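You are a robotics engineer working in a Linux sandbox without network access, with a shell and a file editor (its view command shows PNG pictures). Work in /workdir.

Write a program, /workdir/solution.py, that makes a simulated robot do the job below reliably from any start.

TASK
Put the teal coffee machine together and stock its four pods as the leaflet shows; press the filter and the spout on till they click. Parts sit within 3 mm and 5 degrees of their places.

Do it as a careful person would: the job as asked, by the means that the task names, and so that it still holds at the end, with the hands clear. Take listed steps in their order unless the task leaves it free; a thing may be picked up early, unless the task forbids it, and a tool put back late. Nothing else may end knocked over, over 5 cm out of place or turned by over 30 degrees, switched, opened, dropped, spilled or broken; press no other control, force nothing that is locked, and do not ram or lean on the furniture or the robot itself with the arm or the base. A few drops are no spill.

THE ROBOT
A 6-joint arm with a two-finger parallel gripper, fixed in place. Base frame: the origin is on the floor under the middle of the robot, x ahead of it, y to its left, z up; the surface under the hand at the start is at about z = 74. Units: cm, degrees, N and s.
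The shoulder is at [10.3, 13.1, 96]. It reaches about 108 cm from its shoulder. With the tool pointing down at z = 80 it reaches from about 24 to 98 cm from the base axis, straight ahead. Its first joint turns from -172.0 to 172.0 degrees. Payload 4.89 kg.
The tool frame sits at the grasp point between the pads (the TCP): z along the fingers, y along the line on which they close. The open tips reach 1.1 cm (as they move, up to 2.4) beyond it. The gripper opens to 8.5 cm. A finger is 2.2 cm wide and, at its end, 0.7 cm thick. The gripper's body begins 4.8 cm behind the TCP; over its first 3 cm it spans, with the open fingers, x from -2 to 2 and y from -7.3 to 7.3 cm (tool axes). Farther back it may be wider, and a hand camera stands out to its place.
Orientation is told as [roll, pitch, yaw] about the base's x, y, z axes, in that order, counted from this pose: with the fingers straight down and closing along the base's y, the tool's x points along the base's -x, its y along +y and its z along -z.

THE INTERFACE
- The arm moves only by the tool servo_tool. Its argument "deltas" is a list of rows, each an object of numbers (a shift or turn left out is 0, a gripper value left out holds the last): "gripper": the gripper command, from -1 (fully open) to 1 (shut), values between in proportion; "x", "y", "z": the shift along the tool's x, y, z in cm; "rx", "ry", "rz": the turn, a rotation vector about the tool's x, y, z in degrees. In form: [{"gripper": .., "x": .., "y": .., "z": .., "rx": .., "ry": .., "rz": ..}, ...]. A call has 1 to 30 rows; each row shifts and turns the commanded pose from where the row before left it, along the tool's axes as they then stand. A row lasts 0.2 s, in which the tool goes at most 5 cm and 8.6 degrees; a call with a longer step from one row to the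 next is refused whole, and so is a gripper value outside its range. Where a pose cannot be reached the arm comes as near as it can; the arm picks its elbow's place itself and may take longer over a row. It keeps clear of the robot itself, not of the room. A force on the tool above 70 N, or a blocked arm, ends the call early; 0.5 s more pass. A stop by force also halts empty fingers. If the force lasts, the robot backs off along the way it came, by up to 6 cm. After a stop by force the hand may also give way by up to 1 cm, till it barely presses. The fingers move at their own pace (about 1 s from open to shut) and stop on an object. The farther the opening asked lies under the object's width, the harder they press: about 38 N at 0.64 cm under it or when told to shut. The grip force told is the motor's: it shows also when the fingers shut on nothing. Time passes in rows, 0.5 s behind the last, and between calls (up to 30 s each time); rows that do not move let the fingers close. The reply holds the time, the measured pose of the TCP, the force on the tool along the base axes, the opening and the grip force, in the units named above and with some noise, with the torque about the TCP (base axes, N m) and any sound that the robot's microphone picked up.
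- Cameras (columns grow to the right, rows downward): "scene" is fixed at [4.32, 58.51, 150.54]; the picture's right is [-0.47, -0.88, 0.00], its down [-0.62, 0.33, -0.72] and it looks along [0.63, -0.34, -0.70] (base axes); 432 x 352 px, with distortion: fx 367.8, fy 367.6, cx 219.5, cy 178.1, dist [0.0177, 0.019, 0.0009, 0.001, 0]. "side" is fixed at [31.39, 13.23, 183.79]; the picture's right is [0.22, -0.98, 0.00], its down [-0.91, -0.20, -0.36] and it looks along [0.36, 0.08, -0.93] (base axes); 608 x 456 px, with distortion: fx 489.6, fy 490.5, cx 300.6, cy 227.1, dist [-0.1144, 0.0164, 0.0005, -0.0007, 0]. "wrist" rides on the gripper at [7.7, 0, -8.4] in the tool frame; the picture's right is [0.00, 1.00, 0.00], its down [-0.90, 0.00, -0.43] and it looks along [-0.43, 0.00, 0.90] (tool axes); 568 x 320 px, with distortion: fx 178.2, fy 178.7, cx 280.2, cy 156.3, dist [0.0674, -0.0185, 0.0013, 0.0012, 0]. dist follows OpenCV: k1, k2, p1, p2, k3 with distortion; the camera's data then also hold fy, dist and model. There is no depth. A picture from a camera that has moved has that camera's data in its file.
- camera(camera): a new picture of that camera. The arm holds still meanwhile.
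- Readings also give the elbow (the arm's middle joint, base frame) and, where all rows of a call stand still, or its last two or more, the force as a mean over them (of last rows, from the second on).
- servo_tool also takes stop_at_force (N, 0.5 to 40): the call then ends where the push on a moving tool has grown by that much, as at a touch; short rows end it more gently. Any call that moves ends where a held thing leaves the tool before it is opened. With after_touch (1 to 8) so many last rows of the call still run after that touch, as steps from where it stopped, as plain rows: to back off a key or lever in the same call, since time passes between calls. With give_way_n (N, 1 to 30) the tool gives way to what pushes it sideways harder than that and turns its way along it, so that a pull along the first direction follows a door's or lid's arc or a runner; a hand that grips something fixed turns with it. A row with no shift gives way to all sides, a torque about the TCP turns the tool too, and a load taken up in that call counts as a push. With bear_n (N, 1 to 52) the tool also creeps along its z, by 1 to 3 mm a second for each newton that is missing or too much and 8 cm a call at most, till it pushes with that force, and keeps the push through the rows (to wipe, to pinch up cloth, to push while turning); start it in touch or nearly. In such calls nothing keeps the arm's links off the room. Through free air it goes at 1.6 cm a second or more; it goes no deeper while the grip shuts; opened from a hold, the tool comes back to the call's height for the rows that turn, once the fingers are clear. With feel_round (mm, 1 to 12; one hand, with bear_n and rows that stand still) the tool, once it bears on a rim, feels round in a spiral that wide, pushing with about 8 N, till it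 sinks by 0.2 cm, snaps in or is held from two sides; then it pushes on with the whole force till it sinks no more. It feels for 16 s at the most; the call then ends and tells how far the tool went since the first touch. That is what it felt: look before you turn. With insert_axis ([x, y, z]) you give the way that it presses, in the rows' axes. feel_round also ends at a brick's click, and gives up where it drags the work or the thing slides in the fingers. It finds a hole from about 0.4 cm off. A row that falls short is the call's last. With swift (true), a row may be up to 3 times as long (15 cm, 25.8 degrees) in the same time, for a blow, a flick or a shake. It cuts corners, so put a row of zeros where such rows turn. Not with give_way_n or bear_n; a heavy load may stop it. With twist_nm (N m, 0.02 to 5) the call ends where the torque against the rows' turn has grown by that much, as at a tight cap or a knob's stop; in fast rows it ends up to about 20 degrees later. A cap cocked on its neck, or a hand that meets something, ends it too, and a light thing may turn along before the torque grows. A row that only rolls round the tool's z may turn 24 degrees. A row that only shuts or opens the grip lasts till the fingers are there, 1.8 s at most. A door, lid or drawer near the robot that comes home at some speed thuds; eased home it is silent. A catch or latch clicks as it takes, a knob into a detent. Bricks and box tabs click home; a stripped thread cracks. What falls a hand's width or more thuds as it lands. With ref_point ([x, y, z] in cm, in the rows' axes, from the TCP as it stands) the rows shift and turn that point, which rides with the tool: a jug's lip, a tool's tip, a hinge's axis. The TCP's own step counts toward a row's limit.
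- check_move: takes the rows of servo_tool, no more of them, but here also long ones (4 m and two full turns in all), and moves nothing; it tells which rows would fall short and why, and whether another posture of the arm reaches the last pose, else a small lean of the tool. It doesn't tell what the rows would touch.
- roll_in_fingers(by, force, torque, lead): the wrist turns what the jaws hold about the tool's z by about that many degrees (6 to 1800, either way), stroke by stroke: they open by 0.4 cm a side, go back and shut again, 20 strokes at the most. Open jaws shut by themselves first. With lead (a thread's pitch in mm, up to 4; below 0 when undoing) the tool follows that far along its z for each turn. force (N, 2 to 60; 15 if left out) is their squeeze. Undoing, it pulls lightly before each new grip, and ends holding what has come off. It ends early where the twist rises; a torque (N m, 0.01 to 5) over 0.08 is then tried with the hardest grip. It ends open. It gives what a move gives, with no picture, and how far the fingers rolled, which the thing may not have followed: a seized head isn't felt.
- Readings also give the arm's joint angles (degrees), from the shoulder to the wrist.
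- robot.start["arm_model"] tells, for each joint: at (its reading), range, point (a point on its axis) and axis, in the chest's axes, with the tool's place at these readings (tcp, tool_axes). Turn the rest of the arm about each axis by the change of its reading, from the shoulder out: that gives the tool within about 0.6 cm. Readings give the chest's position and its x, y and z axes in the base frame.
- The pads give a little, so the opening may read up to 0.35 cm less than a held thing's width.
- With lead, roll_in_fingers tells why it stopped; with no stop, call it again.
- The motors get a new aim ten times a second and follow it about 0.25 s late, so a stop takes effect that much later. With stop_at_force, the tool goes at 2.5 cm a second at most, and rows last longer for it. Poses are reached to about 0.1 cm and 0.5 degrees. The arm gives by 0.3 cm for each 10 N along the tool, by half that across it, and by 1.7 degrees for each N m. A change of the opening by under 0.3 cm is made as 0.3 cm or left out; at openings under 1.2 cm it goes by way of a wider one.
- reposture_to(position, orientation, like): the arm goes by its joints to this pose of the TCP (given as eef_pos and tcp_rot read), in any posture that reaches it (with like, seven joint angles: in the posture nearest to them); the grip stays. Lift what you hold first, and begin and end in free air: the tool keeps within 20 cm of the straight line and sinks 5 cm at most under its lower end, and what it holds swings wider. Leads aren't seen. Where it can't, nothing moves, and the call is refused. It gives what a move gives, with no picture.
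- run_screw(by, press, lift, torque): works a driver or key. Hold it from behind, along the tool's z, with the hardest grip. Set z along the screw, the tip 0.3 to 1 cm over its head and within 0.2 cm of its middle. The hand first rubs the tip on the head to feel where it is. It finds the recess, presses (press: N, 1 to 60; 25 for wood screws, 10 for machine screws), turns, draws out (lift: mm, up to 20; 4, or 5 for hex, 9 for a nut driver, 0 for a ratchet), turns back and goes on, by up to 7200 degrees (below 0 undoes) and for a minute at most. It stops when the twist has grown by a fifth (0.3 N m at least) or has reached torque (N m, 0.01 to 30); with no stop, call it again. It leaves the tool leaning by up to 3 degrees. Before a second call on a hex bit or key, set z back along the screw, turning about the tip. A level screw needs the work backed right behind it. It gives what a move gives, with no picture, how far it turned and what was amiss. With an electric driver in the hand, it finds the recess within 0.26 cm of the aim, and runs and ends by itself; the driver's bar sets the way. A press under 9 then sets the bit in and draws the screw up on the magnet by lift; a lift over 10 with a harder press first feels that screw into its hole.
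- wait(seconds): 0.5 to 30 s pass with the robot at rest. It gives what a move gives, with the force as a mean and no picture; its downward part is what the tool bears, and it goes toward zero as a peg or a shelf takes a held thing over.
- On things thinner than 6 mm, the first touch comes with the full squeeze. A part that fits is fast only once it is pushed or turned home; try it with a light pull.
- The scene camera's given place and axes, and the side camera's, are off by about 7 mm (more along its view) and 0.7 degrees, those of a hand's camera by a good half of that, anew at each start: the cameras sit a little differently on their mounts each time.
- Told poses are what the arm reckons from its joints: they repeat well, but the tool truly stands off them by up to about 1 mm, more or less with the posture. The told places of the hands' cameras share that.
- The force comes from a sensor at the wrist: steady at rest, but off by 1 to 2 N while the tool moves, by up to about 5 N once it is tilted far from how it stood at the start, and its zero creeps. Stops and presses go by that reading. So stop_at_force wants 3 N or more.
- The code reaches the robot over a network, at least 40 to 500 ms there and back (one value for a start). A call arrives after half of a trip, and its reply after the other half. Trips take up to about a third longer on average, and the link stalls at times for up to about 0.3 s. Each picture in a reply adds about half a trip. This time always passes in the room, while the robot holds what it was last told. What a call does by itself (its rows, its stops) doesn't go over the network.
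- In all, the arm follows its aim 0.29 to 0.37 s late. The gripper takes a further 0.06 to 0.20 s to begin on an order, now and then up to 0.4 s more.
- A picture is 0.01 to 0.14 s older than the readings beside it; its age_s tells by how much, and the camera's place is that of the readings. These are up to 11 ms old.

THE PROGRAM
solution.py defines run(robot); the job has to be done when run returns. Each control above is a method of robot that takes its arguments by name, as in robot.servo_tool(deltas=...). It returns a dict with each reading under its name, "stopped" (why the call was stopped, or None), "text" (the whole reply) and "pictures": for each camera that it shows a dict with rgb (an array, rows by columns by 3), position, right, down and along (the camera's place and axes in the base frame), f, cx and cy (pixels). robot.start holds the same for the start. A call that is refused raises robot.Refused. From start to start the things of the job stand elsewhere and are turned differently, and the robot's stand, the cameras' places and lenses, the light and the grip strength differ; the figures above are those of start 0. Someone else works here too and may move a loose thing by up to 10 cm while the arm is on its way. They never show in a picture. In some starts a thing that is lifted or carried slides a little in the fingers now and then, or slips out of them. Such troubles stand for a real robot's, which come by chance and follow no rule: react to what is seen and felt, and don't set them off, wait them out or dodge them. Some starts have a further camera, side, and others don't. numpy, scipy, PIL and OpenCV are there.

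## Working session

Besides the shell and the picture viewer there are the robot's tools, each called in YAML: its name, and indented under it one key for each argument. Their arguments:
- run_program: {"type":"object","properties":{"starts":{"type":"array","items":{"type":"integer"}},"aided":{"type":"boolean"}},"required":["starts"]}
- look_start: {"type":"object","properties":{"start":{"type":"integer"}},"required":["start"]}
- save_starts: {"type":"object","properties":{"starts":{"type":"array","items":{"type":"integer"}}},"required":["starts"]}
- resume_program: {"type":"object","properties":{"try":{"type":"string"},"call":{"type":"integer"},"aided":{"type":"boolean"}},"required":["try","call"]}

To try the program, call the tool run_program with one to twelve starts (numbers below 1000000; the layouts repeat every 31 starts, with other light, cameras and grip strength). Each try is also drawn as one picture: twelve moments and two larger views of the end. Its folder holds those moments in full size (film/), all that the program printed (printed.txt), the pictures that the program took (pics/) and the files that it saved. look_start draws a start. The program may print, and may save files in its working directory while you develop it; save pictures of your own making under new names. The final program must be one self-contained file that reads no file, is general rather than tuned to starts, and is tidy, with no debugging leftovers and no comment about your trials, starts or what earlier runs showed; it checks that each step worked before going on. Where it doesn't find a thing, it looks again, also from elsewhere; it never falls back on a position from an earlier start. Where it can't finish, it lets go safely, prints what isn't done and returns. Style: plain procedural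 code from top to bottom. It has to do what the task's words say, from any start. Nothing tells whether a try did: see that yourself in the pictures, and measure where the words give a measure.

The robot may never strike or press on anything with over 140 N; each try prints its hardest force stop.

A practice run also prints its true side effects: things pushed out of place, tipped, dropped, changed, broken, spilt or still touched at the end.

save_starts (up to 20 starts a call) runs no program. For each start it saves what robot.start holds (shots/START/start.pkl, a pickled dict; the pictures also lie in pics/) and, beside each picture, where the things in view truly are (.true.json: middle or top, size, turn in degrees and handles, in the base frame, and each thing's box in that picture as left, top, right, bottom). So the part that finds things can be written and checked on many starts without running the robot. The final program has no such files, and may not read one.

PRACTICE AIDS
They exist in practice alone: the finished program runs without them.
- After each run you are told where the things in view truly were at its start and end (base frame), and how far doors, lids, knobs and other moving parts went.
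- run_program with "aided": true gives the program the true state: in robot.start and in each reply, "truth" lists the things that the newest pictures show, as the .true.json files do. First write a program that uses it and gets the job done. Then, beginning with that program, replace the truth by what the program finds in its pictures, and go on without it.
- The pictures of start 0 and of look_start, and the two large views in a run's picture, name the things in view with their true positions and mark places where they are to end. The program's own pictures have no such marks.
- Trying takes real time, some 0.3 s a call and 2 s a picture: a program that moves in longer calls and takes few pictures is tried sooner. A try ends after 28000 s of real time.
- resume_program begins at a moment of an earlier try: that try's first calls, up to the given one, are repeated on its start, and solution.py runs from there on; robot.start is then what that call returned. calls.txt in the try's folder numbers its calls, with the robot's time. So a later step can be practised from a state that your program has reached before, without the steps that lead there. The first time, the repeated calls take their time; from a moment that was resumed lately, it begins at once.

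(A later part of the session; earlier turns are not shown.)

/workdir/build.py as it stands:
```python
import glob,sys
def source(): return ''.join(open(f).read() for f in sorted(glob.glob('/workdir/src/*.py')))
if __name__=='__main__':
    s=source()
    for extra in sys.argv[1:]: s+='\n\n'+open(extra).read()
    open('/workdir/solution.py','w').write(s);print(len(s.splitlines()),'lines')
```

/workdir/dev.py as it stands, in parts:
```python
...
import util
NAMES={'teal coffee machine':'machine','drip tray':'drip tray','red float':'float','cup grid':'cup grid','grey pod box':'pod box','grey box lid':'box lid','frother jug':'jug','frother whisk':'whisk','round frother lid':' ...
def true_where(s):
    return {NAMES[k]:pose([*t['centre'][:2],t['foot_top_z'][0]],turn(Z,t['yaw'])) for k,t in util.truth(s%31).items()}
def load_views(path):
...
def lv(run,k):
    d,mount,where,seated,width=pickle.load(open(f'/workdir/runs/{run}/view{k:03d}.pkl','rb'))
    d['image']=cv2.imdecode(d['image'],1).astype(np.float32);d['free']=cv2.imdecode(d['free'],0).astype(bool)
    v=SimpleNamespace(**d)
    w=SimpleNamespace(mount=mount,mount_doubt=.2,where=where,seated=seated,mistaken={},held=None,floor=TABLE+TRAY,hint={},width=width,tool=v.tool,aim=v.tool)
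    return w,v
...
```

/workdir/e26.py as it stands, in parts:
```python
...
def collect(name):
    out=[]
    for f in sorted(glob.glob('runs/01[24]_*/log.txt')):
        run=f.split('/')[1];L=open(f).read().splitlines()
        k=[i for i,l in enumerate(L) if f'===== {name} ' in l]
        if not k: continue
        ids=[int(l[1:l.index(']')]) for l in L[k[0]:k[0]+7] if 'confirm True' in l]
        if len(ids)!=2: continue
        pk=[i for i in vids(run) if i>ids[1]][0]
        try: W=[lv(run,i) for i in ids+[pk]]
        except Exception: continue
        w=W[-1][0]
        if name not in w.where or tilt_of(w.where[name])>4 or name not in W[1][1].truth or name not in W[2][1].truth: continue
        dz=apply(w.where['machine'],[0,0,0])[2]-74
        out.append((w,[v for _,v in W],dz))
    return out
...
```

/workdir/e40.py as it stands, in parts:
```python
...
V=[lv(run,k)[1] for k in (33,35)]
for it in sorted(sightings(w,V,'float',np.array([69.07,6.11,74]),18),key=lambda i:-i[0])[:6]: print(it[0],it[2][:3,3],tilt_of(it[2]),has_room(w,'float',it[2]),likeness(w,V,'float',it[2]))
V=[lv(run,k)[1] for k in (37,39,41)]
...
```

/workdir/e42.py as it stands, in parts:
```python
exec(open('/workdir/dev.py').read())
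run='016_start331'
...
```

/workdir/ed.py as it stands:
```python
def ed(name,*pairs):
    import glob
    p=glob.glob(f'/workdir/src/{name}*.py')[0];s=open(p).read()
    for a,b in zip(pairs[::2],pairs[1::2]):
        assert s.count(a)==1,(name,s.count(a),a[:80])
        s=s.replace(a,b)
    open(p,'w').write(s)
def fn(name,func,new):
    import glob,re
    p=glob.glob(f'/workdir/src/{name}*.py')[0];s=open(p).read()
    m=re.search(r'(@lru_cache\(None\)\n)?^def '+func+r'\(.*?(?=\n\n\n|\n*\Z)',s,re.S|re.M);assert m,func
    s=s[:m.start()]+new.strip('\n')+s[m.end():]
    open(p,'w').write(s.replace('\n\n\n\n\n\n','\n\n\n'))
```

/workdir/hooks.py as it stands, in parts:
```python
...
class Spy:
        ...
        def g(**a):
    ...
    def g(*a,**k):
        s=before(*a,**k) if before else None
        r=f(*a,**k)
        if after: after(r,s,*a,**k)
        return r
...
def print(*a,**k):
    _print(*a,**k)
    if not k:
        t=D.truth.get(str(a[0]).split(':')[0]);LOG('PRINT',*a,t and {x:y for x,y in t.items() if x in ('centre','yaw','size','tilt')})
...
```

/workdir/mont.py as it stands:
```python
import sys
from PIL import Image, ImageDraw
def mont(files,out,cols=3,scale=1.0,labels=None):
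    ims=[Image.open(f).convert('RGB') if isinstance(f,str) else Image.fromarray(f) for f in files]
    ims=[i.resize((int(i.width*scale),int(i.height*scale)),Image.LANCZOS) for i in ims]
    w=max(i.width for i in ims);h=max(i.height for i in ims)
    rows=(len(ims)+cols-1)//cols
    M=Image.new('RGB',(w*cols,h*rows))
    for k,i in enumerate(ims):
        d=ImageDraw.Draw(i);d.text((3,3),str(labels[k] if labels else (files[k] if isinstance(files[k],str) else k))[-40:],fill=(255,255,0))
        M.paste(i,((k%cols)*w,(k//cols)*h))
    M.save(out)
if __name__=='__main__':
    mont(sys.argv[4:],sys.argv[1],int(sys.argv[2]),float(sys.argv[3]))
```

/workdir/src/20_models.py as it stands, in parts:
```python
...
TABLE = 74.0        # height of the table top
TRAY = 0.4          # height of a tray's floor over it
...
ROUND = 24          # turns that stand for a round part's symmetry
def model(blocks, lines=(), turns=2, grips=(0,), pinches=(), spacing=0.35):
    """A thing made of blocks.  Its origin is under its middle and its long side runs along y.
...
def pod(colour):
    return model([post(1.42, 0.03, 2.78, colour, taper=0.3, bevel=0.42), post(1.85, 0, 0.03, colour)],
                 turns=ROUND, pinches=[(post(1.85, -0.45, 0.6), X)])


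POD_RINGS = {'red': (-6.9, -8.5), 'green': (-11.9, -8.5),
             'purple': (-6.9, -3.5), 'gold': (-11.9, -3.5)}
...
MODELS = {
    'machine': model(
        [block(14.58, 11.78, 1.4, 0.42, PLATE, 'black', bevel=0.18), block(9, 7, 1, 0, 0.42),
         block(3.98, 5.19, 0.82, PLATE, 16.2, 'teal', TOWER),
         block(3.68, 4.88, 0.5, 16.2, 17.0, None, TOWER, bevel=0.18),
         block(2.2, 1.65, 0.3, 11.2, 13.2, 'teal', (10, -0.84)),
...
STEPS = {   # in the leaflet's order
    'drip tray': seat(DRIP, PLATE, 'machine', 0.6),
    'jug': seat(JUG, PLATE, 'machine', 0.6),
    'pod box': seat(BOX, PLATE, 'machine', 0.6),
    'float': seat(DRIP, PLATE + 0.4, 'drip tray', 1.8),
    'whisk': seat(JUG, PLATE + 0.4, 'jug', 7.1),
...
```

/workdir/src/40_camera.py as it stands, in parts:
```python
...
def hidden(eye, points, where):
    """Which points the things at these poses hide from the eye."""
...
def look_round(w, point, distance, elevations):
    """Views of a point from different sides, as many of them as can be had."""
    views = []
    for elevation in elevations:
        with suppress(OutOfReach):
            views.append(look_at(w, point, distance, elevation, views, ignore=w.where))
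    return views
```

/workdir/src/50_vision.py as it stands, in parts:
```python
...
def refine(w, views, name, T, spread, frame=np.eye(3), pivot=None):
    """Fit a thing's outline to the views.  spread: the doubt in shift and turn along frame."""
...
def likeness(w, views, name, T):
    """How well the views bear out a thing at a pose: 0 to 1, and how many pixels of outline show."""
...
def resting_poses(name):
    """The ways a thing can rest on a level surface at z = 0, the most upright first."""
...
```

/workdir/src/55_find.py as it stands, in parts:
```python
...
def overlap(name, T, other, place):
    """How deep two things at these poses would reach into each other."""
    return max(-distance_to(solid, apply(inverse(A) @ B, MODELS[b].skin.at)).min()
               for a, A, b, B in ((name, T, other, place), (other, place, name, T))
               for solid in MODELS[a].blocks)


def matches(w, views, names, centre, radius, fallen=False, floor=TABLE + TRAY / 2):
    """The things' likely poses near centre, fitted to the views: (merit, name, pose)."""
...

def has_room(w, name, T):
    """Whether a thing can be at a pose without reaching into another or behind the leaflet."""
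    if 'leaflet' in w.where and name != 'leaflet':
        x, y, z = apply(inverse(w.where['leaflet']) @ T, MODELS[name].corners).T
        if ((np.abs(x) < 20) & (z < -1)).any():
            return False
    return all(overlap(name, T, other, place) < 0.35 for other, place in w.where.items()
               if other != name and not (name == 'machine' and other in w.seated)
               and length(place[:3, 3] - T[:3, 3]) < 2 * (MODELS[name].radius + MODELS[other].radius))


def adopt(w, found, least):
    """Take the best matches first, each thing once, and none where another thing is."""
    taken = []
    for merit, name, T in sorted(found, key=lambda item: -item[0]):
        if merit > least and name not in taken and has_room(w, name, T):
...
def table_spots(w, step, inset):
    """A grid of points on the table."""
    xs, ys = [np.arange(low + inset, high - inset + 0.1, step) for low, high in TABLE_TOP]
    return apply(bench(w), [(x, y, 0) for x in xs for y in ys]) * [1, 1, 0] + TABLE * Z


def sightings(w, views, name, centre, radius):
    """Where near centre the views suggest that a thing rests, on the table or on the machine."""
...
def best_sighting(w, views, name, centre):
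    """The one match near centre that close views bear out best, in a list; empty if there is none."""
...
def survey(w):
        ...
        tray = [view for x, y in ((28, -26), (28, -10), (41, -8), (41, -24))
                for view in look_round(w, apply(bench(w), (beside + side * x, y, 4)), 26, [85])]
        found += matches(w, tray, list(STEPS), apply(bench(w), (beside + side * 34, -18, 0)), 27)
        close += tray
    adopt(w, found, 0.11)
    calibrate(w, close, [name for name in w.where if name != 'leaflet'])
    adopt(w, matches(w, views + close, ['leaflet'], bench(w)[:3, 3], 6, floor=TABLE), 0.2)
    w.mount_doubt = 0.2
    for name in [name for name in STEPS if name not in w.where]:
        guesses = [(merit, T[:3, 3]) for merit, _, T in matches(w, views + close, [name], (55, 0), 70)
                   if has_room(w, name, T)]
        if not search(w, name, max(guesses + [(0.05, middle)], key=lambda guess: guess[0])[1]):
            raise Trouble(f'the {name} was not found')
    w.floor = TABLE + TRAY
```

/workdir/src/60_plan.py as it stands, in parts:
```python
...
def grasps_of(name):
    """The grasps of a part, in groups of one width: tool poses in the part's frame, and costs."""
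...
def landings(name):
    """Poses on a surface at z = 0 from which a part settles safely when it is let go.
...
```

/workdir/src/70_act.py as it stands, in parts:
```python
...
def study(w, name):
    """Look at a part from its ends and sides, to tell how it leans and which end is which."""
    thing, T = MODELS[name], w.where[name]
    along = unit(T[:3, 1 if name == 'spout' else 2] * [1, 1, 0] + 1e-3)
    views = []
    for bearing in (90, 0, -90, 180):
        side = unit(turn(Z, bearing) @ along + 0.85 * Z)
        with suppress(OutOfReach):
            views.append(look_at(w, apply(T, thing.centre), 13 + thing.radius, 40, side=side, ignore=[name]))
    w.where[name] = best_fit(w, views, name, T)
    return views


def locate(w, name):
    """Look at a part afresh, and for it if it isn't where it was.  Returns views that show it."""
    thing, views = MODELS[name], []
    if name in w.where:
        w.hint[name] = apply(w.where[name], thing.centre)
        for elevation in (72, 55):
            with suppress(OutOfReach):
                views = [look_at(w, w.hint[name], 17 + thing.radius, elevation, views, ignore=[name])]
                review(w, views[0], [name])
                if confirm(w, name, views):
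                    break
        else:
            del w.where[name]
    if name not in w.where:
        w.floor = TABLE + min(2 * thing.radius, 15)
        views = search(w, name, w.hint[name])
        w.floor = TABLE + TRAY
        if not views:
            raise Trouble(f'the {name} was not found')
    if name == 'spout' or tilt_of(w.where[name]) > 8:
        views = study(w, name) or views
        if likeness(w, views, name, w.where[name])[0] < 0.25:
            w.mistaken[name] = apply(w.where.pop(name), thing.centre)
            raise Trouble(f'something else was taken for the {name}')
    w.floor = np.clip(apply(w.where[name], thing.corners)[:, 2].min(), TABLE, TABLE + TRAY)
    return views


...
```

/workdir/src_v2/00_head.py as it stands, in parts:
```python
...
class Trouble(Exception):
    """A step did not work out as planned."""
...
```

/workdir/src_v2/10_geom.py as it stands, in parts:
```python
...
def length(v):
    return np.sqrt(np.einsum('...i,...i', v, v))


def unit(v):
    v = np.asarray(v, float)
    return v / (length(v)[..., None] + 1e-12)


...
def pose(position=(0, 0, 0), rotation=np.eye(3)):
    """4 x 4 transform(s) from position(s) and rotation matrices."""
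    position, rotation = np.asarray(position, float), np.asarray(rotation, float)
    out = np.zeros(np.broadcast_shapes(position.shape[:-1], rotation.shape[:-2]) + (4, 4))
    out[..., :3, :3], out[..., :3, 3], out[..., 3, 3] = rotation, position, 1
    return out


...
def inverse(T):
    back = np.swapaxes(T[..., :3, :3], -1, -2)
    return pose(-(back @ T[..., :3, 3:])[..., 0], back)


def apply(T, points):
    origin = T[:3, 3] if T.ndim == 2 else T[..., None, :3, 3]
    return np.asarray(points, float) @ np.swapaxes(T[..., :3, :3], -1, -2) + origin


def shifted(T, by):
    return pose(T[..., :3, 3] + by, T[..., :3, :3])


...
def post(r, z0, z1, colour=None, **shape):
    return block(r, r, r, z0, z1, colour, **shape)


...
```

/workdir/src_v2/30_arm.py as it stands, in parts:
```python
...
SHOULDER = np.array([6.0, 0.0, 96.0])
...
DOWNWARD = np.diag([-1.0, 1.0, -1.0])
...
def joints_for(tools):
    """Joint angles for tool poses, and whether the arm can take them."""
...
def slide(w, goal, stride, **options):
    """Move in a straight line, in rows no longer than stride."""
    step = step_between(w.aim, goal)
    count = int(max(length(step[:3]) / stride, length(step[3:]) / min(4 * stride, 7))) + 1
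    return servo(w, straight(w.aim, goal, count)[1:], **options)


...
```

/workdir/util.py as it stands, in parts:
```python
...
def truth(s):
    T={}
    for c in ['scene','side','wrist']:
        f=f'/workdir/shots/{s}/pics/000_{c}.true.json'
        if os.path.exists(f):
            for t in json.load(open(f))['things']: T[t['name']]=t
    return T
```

```bash
cd /workdir && cp -r src src_v3 && python3 - <<'E'
from ed import *
fn('55','has_room','''
def has_room(w, name, T):
    """Whether a thing can be at a pose without being in or under another, or behind the leaflet."""
    thing = MODELS[name]
    if 'leaflet' in w.where and name != 'leaflet':
        x, y, z = apply(inverse(w.where['leaflet']) @ T, thing.corners).T
        if ((np.abs(x) < 20) & (z < -1)).any():
            return False
    near = {other: place for other, place in w.where.items()
            if other != name and not (name == 'machine' and other in w.seated)
            and length(place[:3, 3] - T[:3, 3]) < 2 * (thing.radius + MODELS[other].radius)}
    if 'hood' in near and hidden(T[:3, 3] + 99 * Z, apply(T, thing.skin.at), {'hood': near['hood']}).mean() > 0.8:
        return False
    return all(overlap(name, T, other, place) < 0.35 for other, place in near.items())
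''')
fn('55','search','''
def scan(w, name, spots):
    """Look round these spots for a thing.  Returns the views that show it, or None."""
    thing = MODELS[name]
    seen, checked, doubtful = [], [w.mistaken.pop(name)] if name in w.mistaken else [], []
    for spot in spots:
        seen += look_round(w, spot + 3 * Z, 24 + thing.radius, [85] if seen else [85, 60])
        for merit, _, T in sorted(sightings(w, seen[-4:], name, spot, 18), key=lambda item: -item[0])[:2]:
            centre = apply(T, thing.centre)
            if merit > 0.07 and has_room(w, name, T) and all(length(centre - c) > 3 for c in checked):
                checked.append(centre)
                views = look_round(w, centre, 16 + 1.2 * thing.radius, [80, 55, 55]) or seen[-4:]
                found = best_sighting(w, views, name, centre)
                if adopt(w, found, 0.25):
                    return views
                doubtful += [(item, views) for item in found]
    for item, views in sorted(doubtful, key=lambda pair: -pair[0][0]):
        if adopt(w, [item], 0.13):
            return views
    return None


def search(w, name, near, everywhere=True):
    """Look for a thing round a point, then all over the table, keeping above what isn't found yet."""
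    spots = table_spots(w, 17, 8)
    spots = spots[np.argsort(length(spots - near))] if everywhere else []
    lost = [name] + [part for part in STEPS if part not in w.where and not (w.held and w.held.name == part)]
    floor, w.floor = w.floor, TABLE + min(2 * max(MODELS[part].radius for part in lost), 15)
    try:
        return scan(w, name, [near * [1, 1, 0] + TABLE * Z, *spots])
    finally:
        w.floor = floor
''')
ed('55','''    views = []
    for bearings in''','''    views, outward = [], (w.aim[:3, 3] - SHOULDER) * [1, 1, 0]
    slide(w, shifted(w.aim, max(48 - length(outward), 0) * unit(outward) + max(TABLE + 36 - w.aim[2, 3], 0) * Z), 3)
    for bearings in''',
'''    for name in [name for name in STEPS if name not in w.where]:
        guesses = [(merit, T[:3, 3]) for merit, _, T in matches(w, views + close, [name], (55, 0), 70)
                   if has_room(w, name, T)]
        if not search(w, name, max(guesses + [(0.05, middle)], key=lambda guess: guess[0])[1]):
            raise Trouble(f'the {name} was not found')
''','''    for name in sorted(set(STEPS) - set(w.where), key=lambda name: (-MODELS[name].radius, name)):
        guesses = [(merit, T[:3, 3]) for merit, _, T in matches(w, views + close, [name], (55, 0), 70)
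                   if has_room(w, name, T)]
        w.hint[name] = max(guesses + [(0.05, middle)], key=lambda guess: guess[0])[1]
        search(w, name, w.hint[name])
''')
ed('70','''        w.floor = TABLE + min(2 * thing.radius, 15)
        views = search(w, name, w.hint[name])
        w.floor = TABLE + TRAY
''','''        views = search(w, name, w.hint[name])
''')
ed('20','''model([post(1.42, 0.03, 2.78, colour, taper=0.3, bevel=0.42), post(1.85, 0, 0.03, colour)],''',
'''model([post(1.42, 0.1, 2.85, colour, taper=0.3, bevel=0.42), post(1.85, 0.07, 0.1, colour)],''')
E
sed -n '/^def resting_poses/,/^$/p' src/50_vision.py | head -5
```

```text
def resting_poses(name):
    """The ways a thing can rest on a level surface at z = 0, the most upright first."""
    thing = MODELS[name]
    if name == 'leaflet':
        return [LEAFLET_LEAN]
```

```bash
cd /workdir && export OMP_NUM_THREADS=1; cat > e43.py <<'E'
exec(open('/workdir/dev.py').read())
import re
cases=[]
for f in sorted(glob.glob('/workdir/runs/01[56]_*/log.txt')):
    run=f.split('/')[-2];ids=[]
    for l in open(f):
        if '=====' in l: part=l.split('=====')[1].split('clock')[0].strip();ids=[]
        elif 'confirm True' in l: ids.append(int(l[1:l.index(']')]))
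        elif 'picked' in l and part in('gold pod','green pod','purple pod') and len(ids)==2:
            W=[lv(run,i) for i in ids];t=W[1][1].truth.get(part)
            if t and t['tilt']<2 and t['centre'][2]<76: cases.append((part,W[1][0],[v for _,v in W],t))
print(len(cases))
for fl0,fl1,top,r,tp,bv,fr in [(0,.03,2.78,1.42,.3,.42,1.85),(0,.1,2.85,1.42,.3,.42,1.85),(0,.07,2.85,1.42,.3,.42,1.85),(0,.1,2.8,1.42,.3,.42,1.85),(0,.1,2.85,1.42,.3,.42,1.82),(0,.1,2.85,1.42,.3,.42,1.88),(0,.1,2.85,1.45,.32,.42,1.85),(0,.1,2.85,1.42,.3,.5,1.85),(0,.1,2.85,1.42,.3,.35,1.85)]:
    for c in POD_RINGS: MODELS[c+' pod']=model([post(r, fl1, top, c, taper=tp, bevel=bv), post(fr, fl0, fl1, c)],turns=ROUND)
    out={}
    for part,w,V,t in cases:
        T0=pose([*t['centre'][:2],t['foot_top_z'][0]]);T=T0
        for _ in range(2): T=refine(w,V,part,T,[.25,.25,.15,.3,.3,2.5])
        out.setdefault(part,[]).append((T[2,3]-T0[2,3],likeness(w,V,part,T)[0]))
    print(fl0,fl1,top,r,tp,bv,fr,*[f'{p} {np.mean(o,0).round(3).tolist()} sd{np.std(o,0)[0]:.2f}' for p,o in out.items()])
E
python3 e43.py
```

```text
58
0 0.03 2.78 1.42 0.3 0.42 1.85 green pod [0.062, 0.704] sd0.06 purple pod [0.055, 0.738] sd0.07 gold pod [0.107, 0.696] sd0.05
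0 0.1 2.85 1.42 0.3 0.42 1.85 green pod [0.003, 0.702] sd0.06 purple pod [-0.005, 0.738] sd0.07 gold pod [0.047, 0.695] sd0.05
0 0.07 2.85 1.42 0.3 0.42 1.85 green pod [0.01, 0.703] sd0.06 purple pod [0.002, 0.739] sd0.07 gold pod [0.051, 0.696] sd0.05
0 0.1 2.8 1.42 0.3 0.42 1.85 green pod [0.034, 0.701] sd0.06 purple pod [0.027, 0.735] sd0.07 gold pod [0.082, 0.692] sd0.05
0 0.1 2.85 1.42 0.3 0.42 1.82 green pod [0.019, 0.7] sd0.07 purple pod [0.011, 0.737] sd0.07 gold pod [0.069, 0.694] sd0.07
0 0.1 2.85 1.42 0.3 0.42 1.88 green pod [-0.021, 0.695] sd0.06 purple pod [-0.025, 0.733] sd0.08 gold pod [0.023, 0.686] sd0.05
0 0.1 2.85 1.45 0.32 0.42 1.85 green pod [-0.014, 0.705] sd0.06 purple pod [-0.018, 0.74] sd0.07 gold pod [0.021, 0.706] sd0.04
0 0.1 2.85 1.42 0.3 0.5 1.85 green pod [0.053, 0.699] sd0.06 purple pod [0.046, 0.733] sd0.07 gold pod [0.105, 0.69] sd0.05
0 0.1 2.85 1.42 0.3 0.35 1.85 green pod [-0.038, 0.701] sd0.06 purple pod [-0.049, 0.74] sd0.07 gold pod [-0.002, 0.696] sd0.05
```

```bash
cd /workdir && python3 - <<'E'
from ed import *
ed('20','''model([post(1.42, 0.1, 2.85, colour, taper=0.3, bevel=0.42), post(1.85, 0.07, 0.1, colour)],''',
'''model([post(1.45, 0.1, 2.85, colour, taper=0.32, bevel=0.42), post(1.85, 0, 0.1, colour)],''')
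E
python3 build.py hooks.py; export OMP_NUM_THREADS=1; python3 - <<'E'
exec(open('/workdir/dev.py').read())
print(len(resting_poses('red pod')),[ (g.width,len(g.tools)) for g in grasps_of('red pod')],len(landings('red pod')[0]))
for p in ([33.3,30.4,106],[19.47,39.54,108.36],[24,39,102],[26,49,102],[31,-56,102],[15,36,103]):
    T=pose(p,DOWNWARD);o=(T[:3,3]-SHOULDER)*[1,1,0]
    G=shifted(T,max(48-length(o),0)*unit(o)+max(TABLE+36-T[2,3],0)*Z)
    j,a=joints_for(np.array([T,G]));print(p,np.degrees(j).round(),a)
E
```

```text
1833 lines
3 [(np.float64(2.58), 554), (np.float64(3.7), 690)] 390
[33.3, 30.4, 106] [[ 29. -14. 114. 100.  90.  29.]
 [ 32.  -4. 100.  96.  90.  32.]] [False  True]
[19.47, 39.54, 108.36] [[ 52. -13. 110.  97.  90.  52.]
 [ 55.  -4. 100.  96.  90.  55.]] [False  True]
[24, 39, 102] [[ 47.  -9. 116. 108.  90.  47.]
 [ 49.  -4. 100.  96.  90.  49.]] [ True  True]
[26, 49, 102] [[ 53.   5. 103. 108.  90.  53.]
 [ 53.   3.  93.  96.  90.  53.]] [ True  True]
[31, -56, 102] [[-79.  17.  89. 106.  90. -79.]
 [-79.  15.  80.  94.  90. -79.]] [ True  True]
[15, 36, 103] [[ 55. -19. 122. 103.  90.  55.]
 [ 60.  -4. 100.  96.  90.  60.]] [False  True]
```

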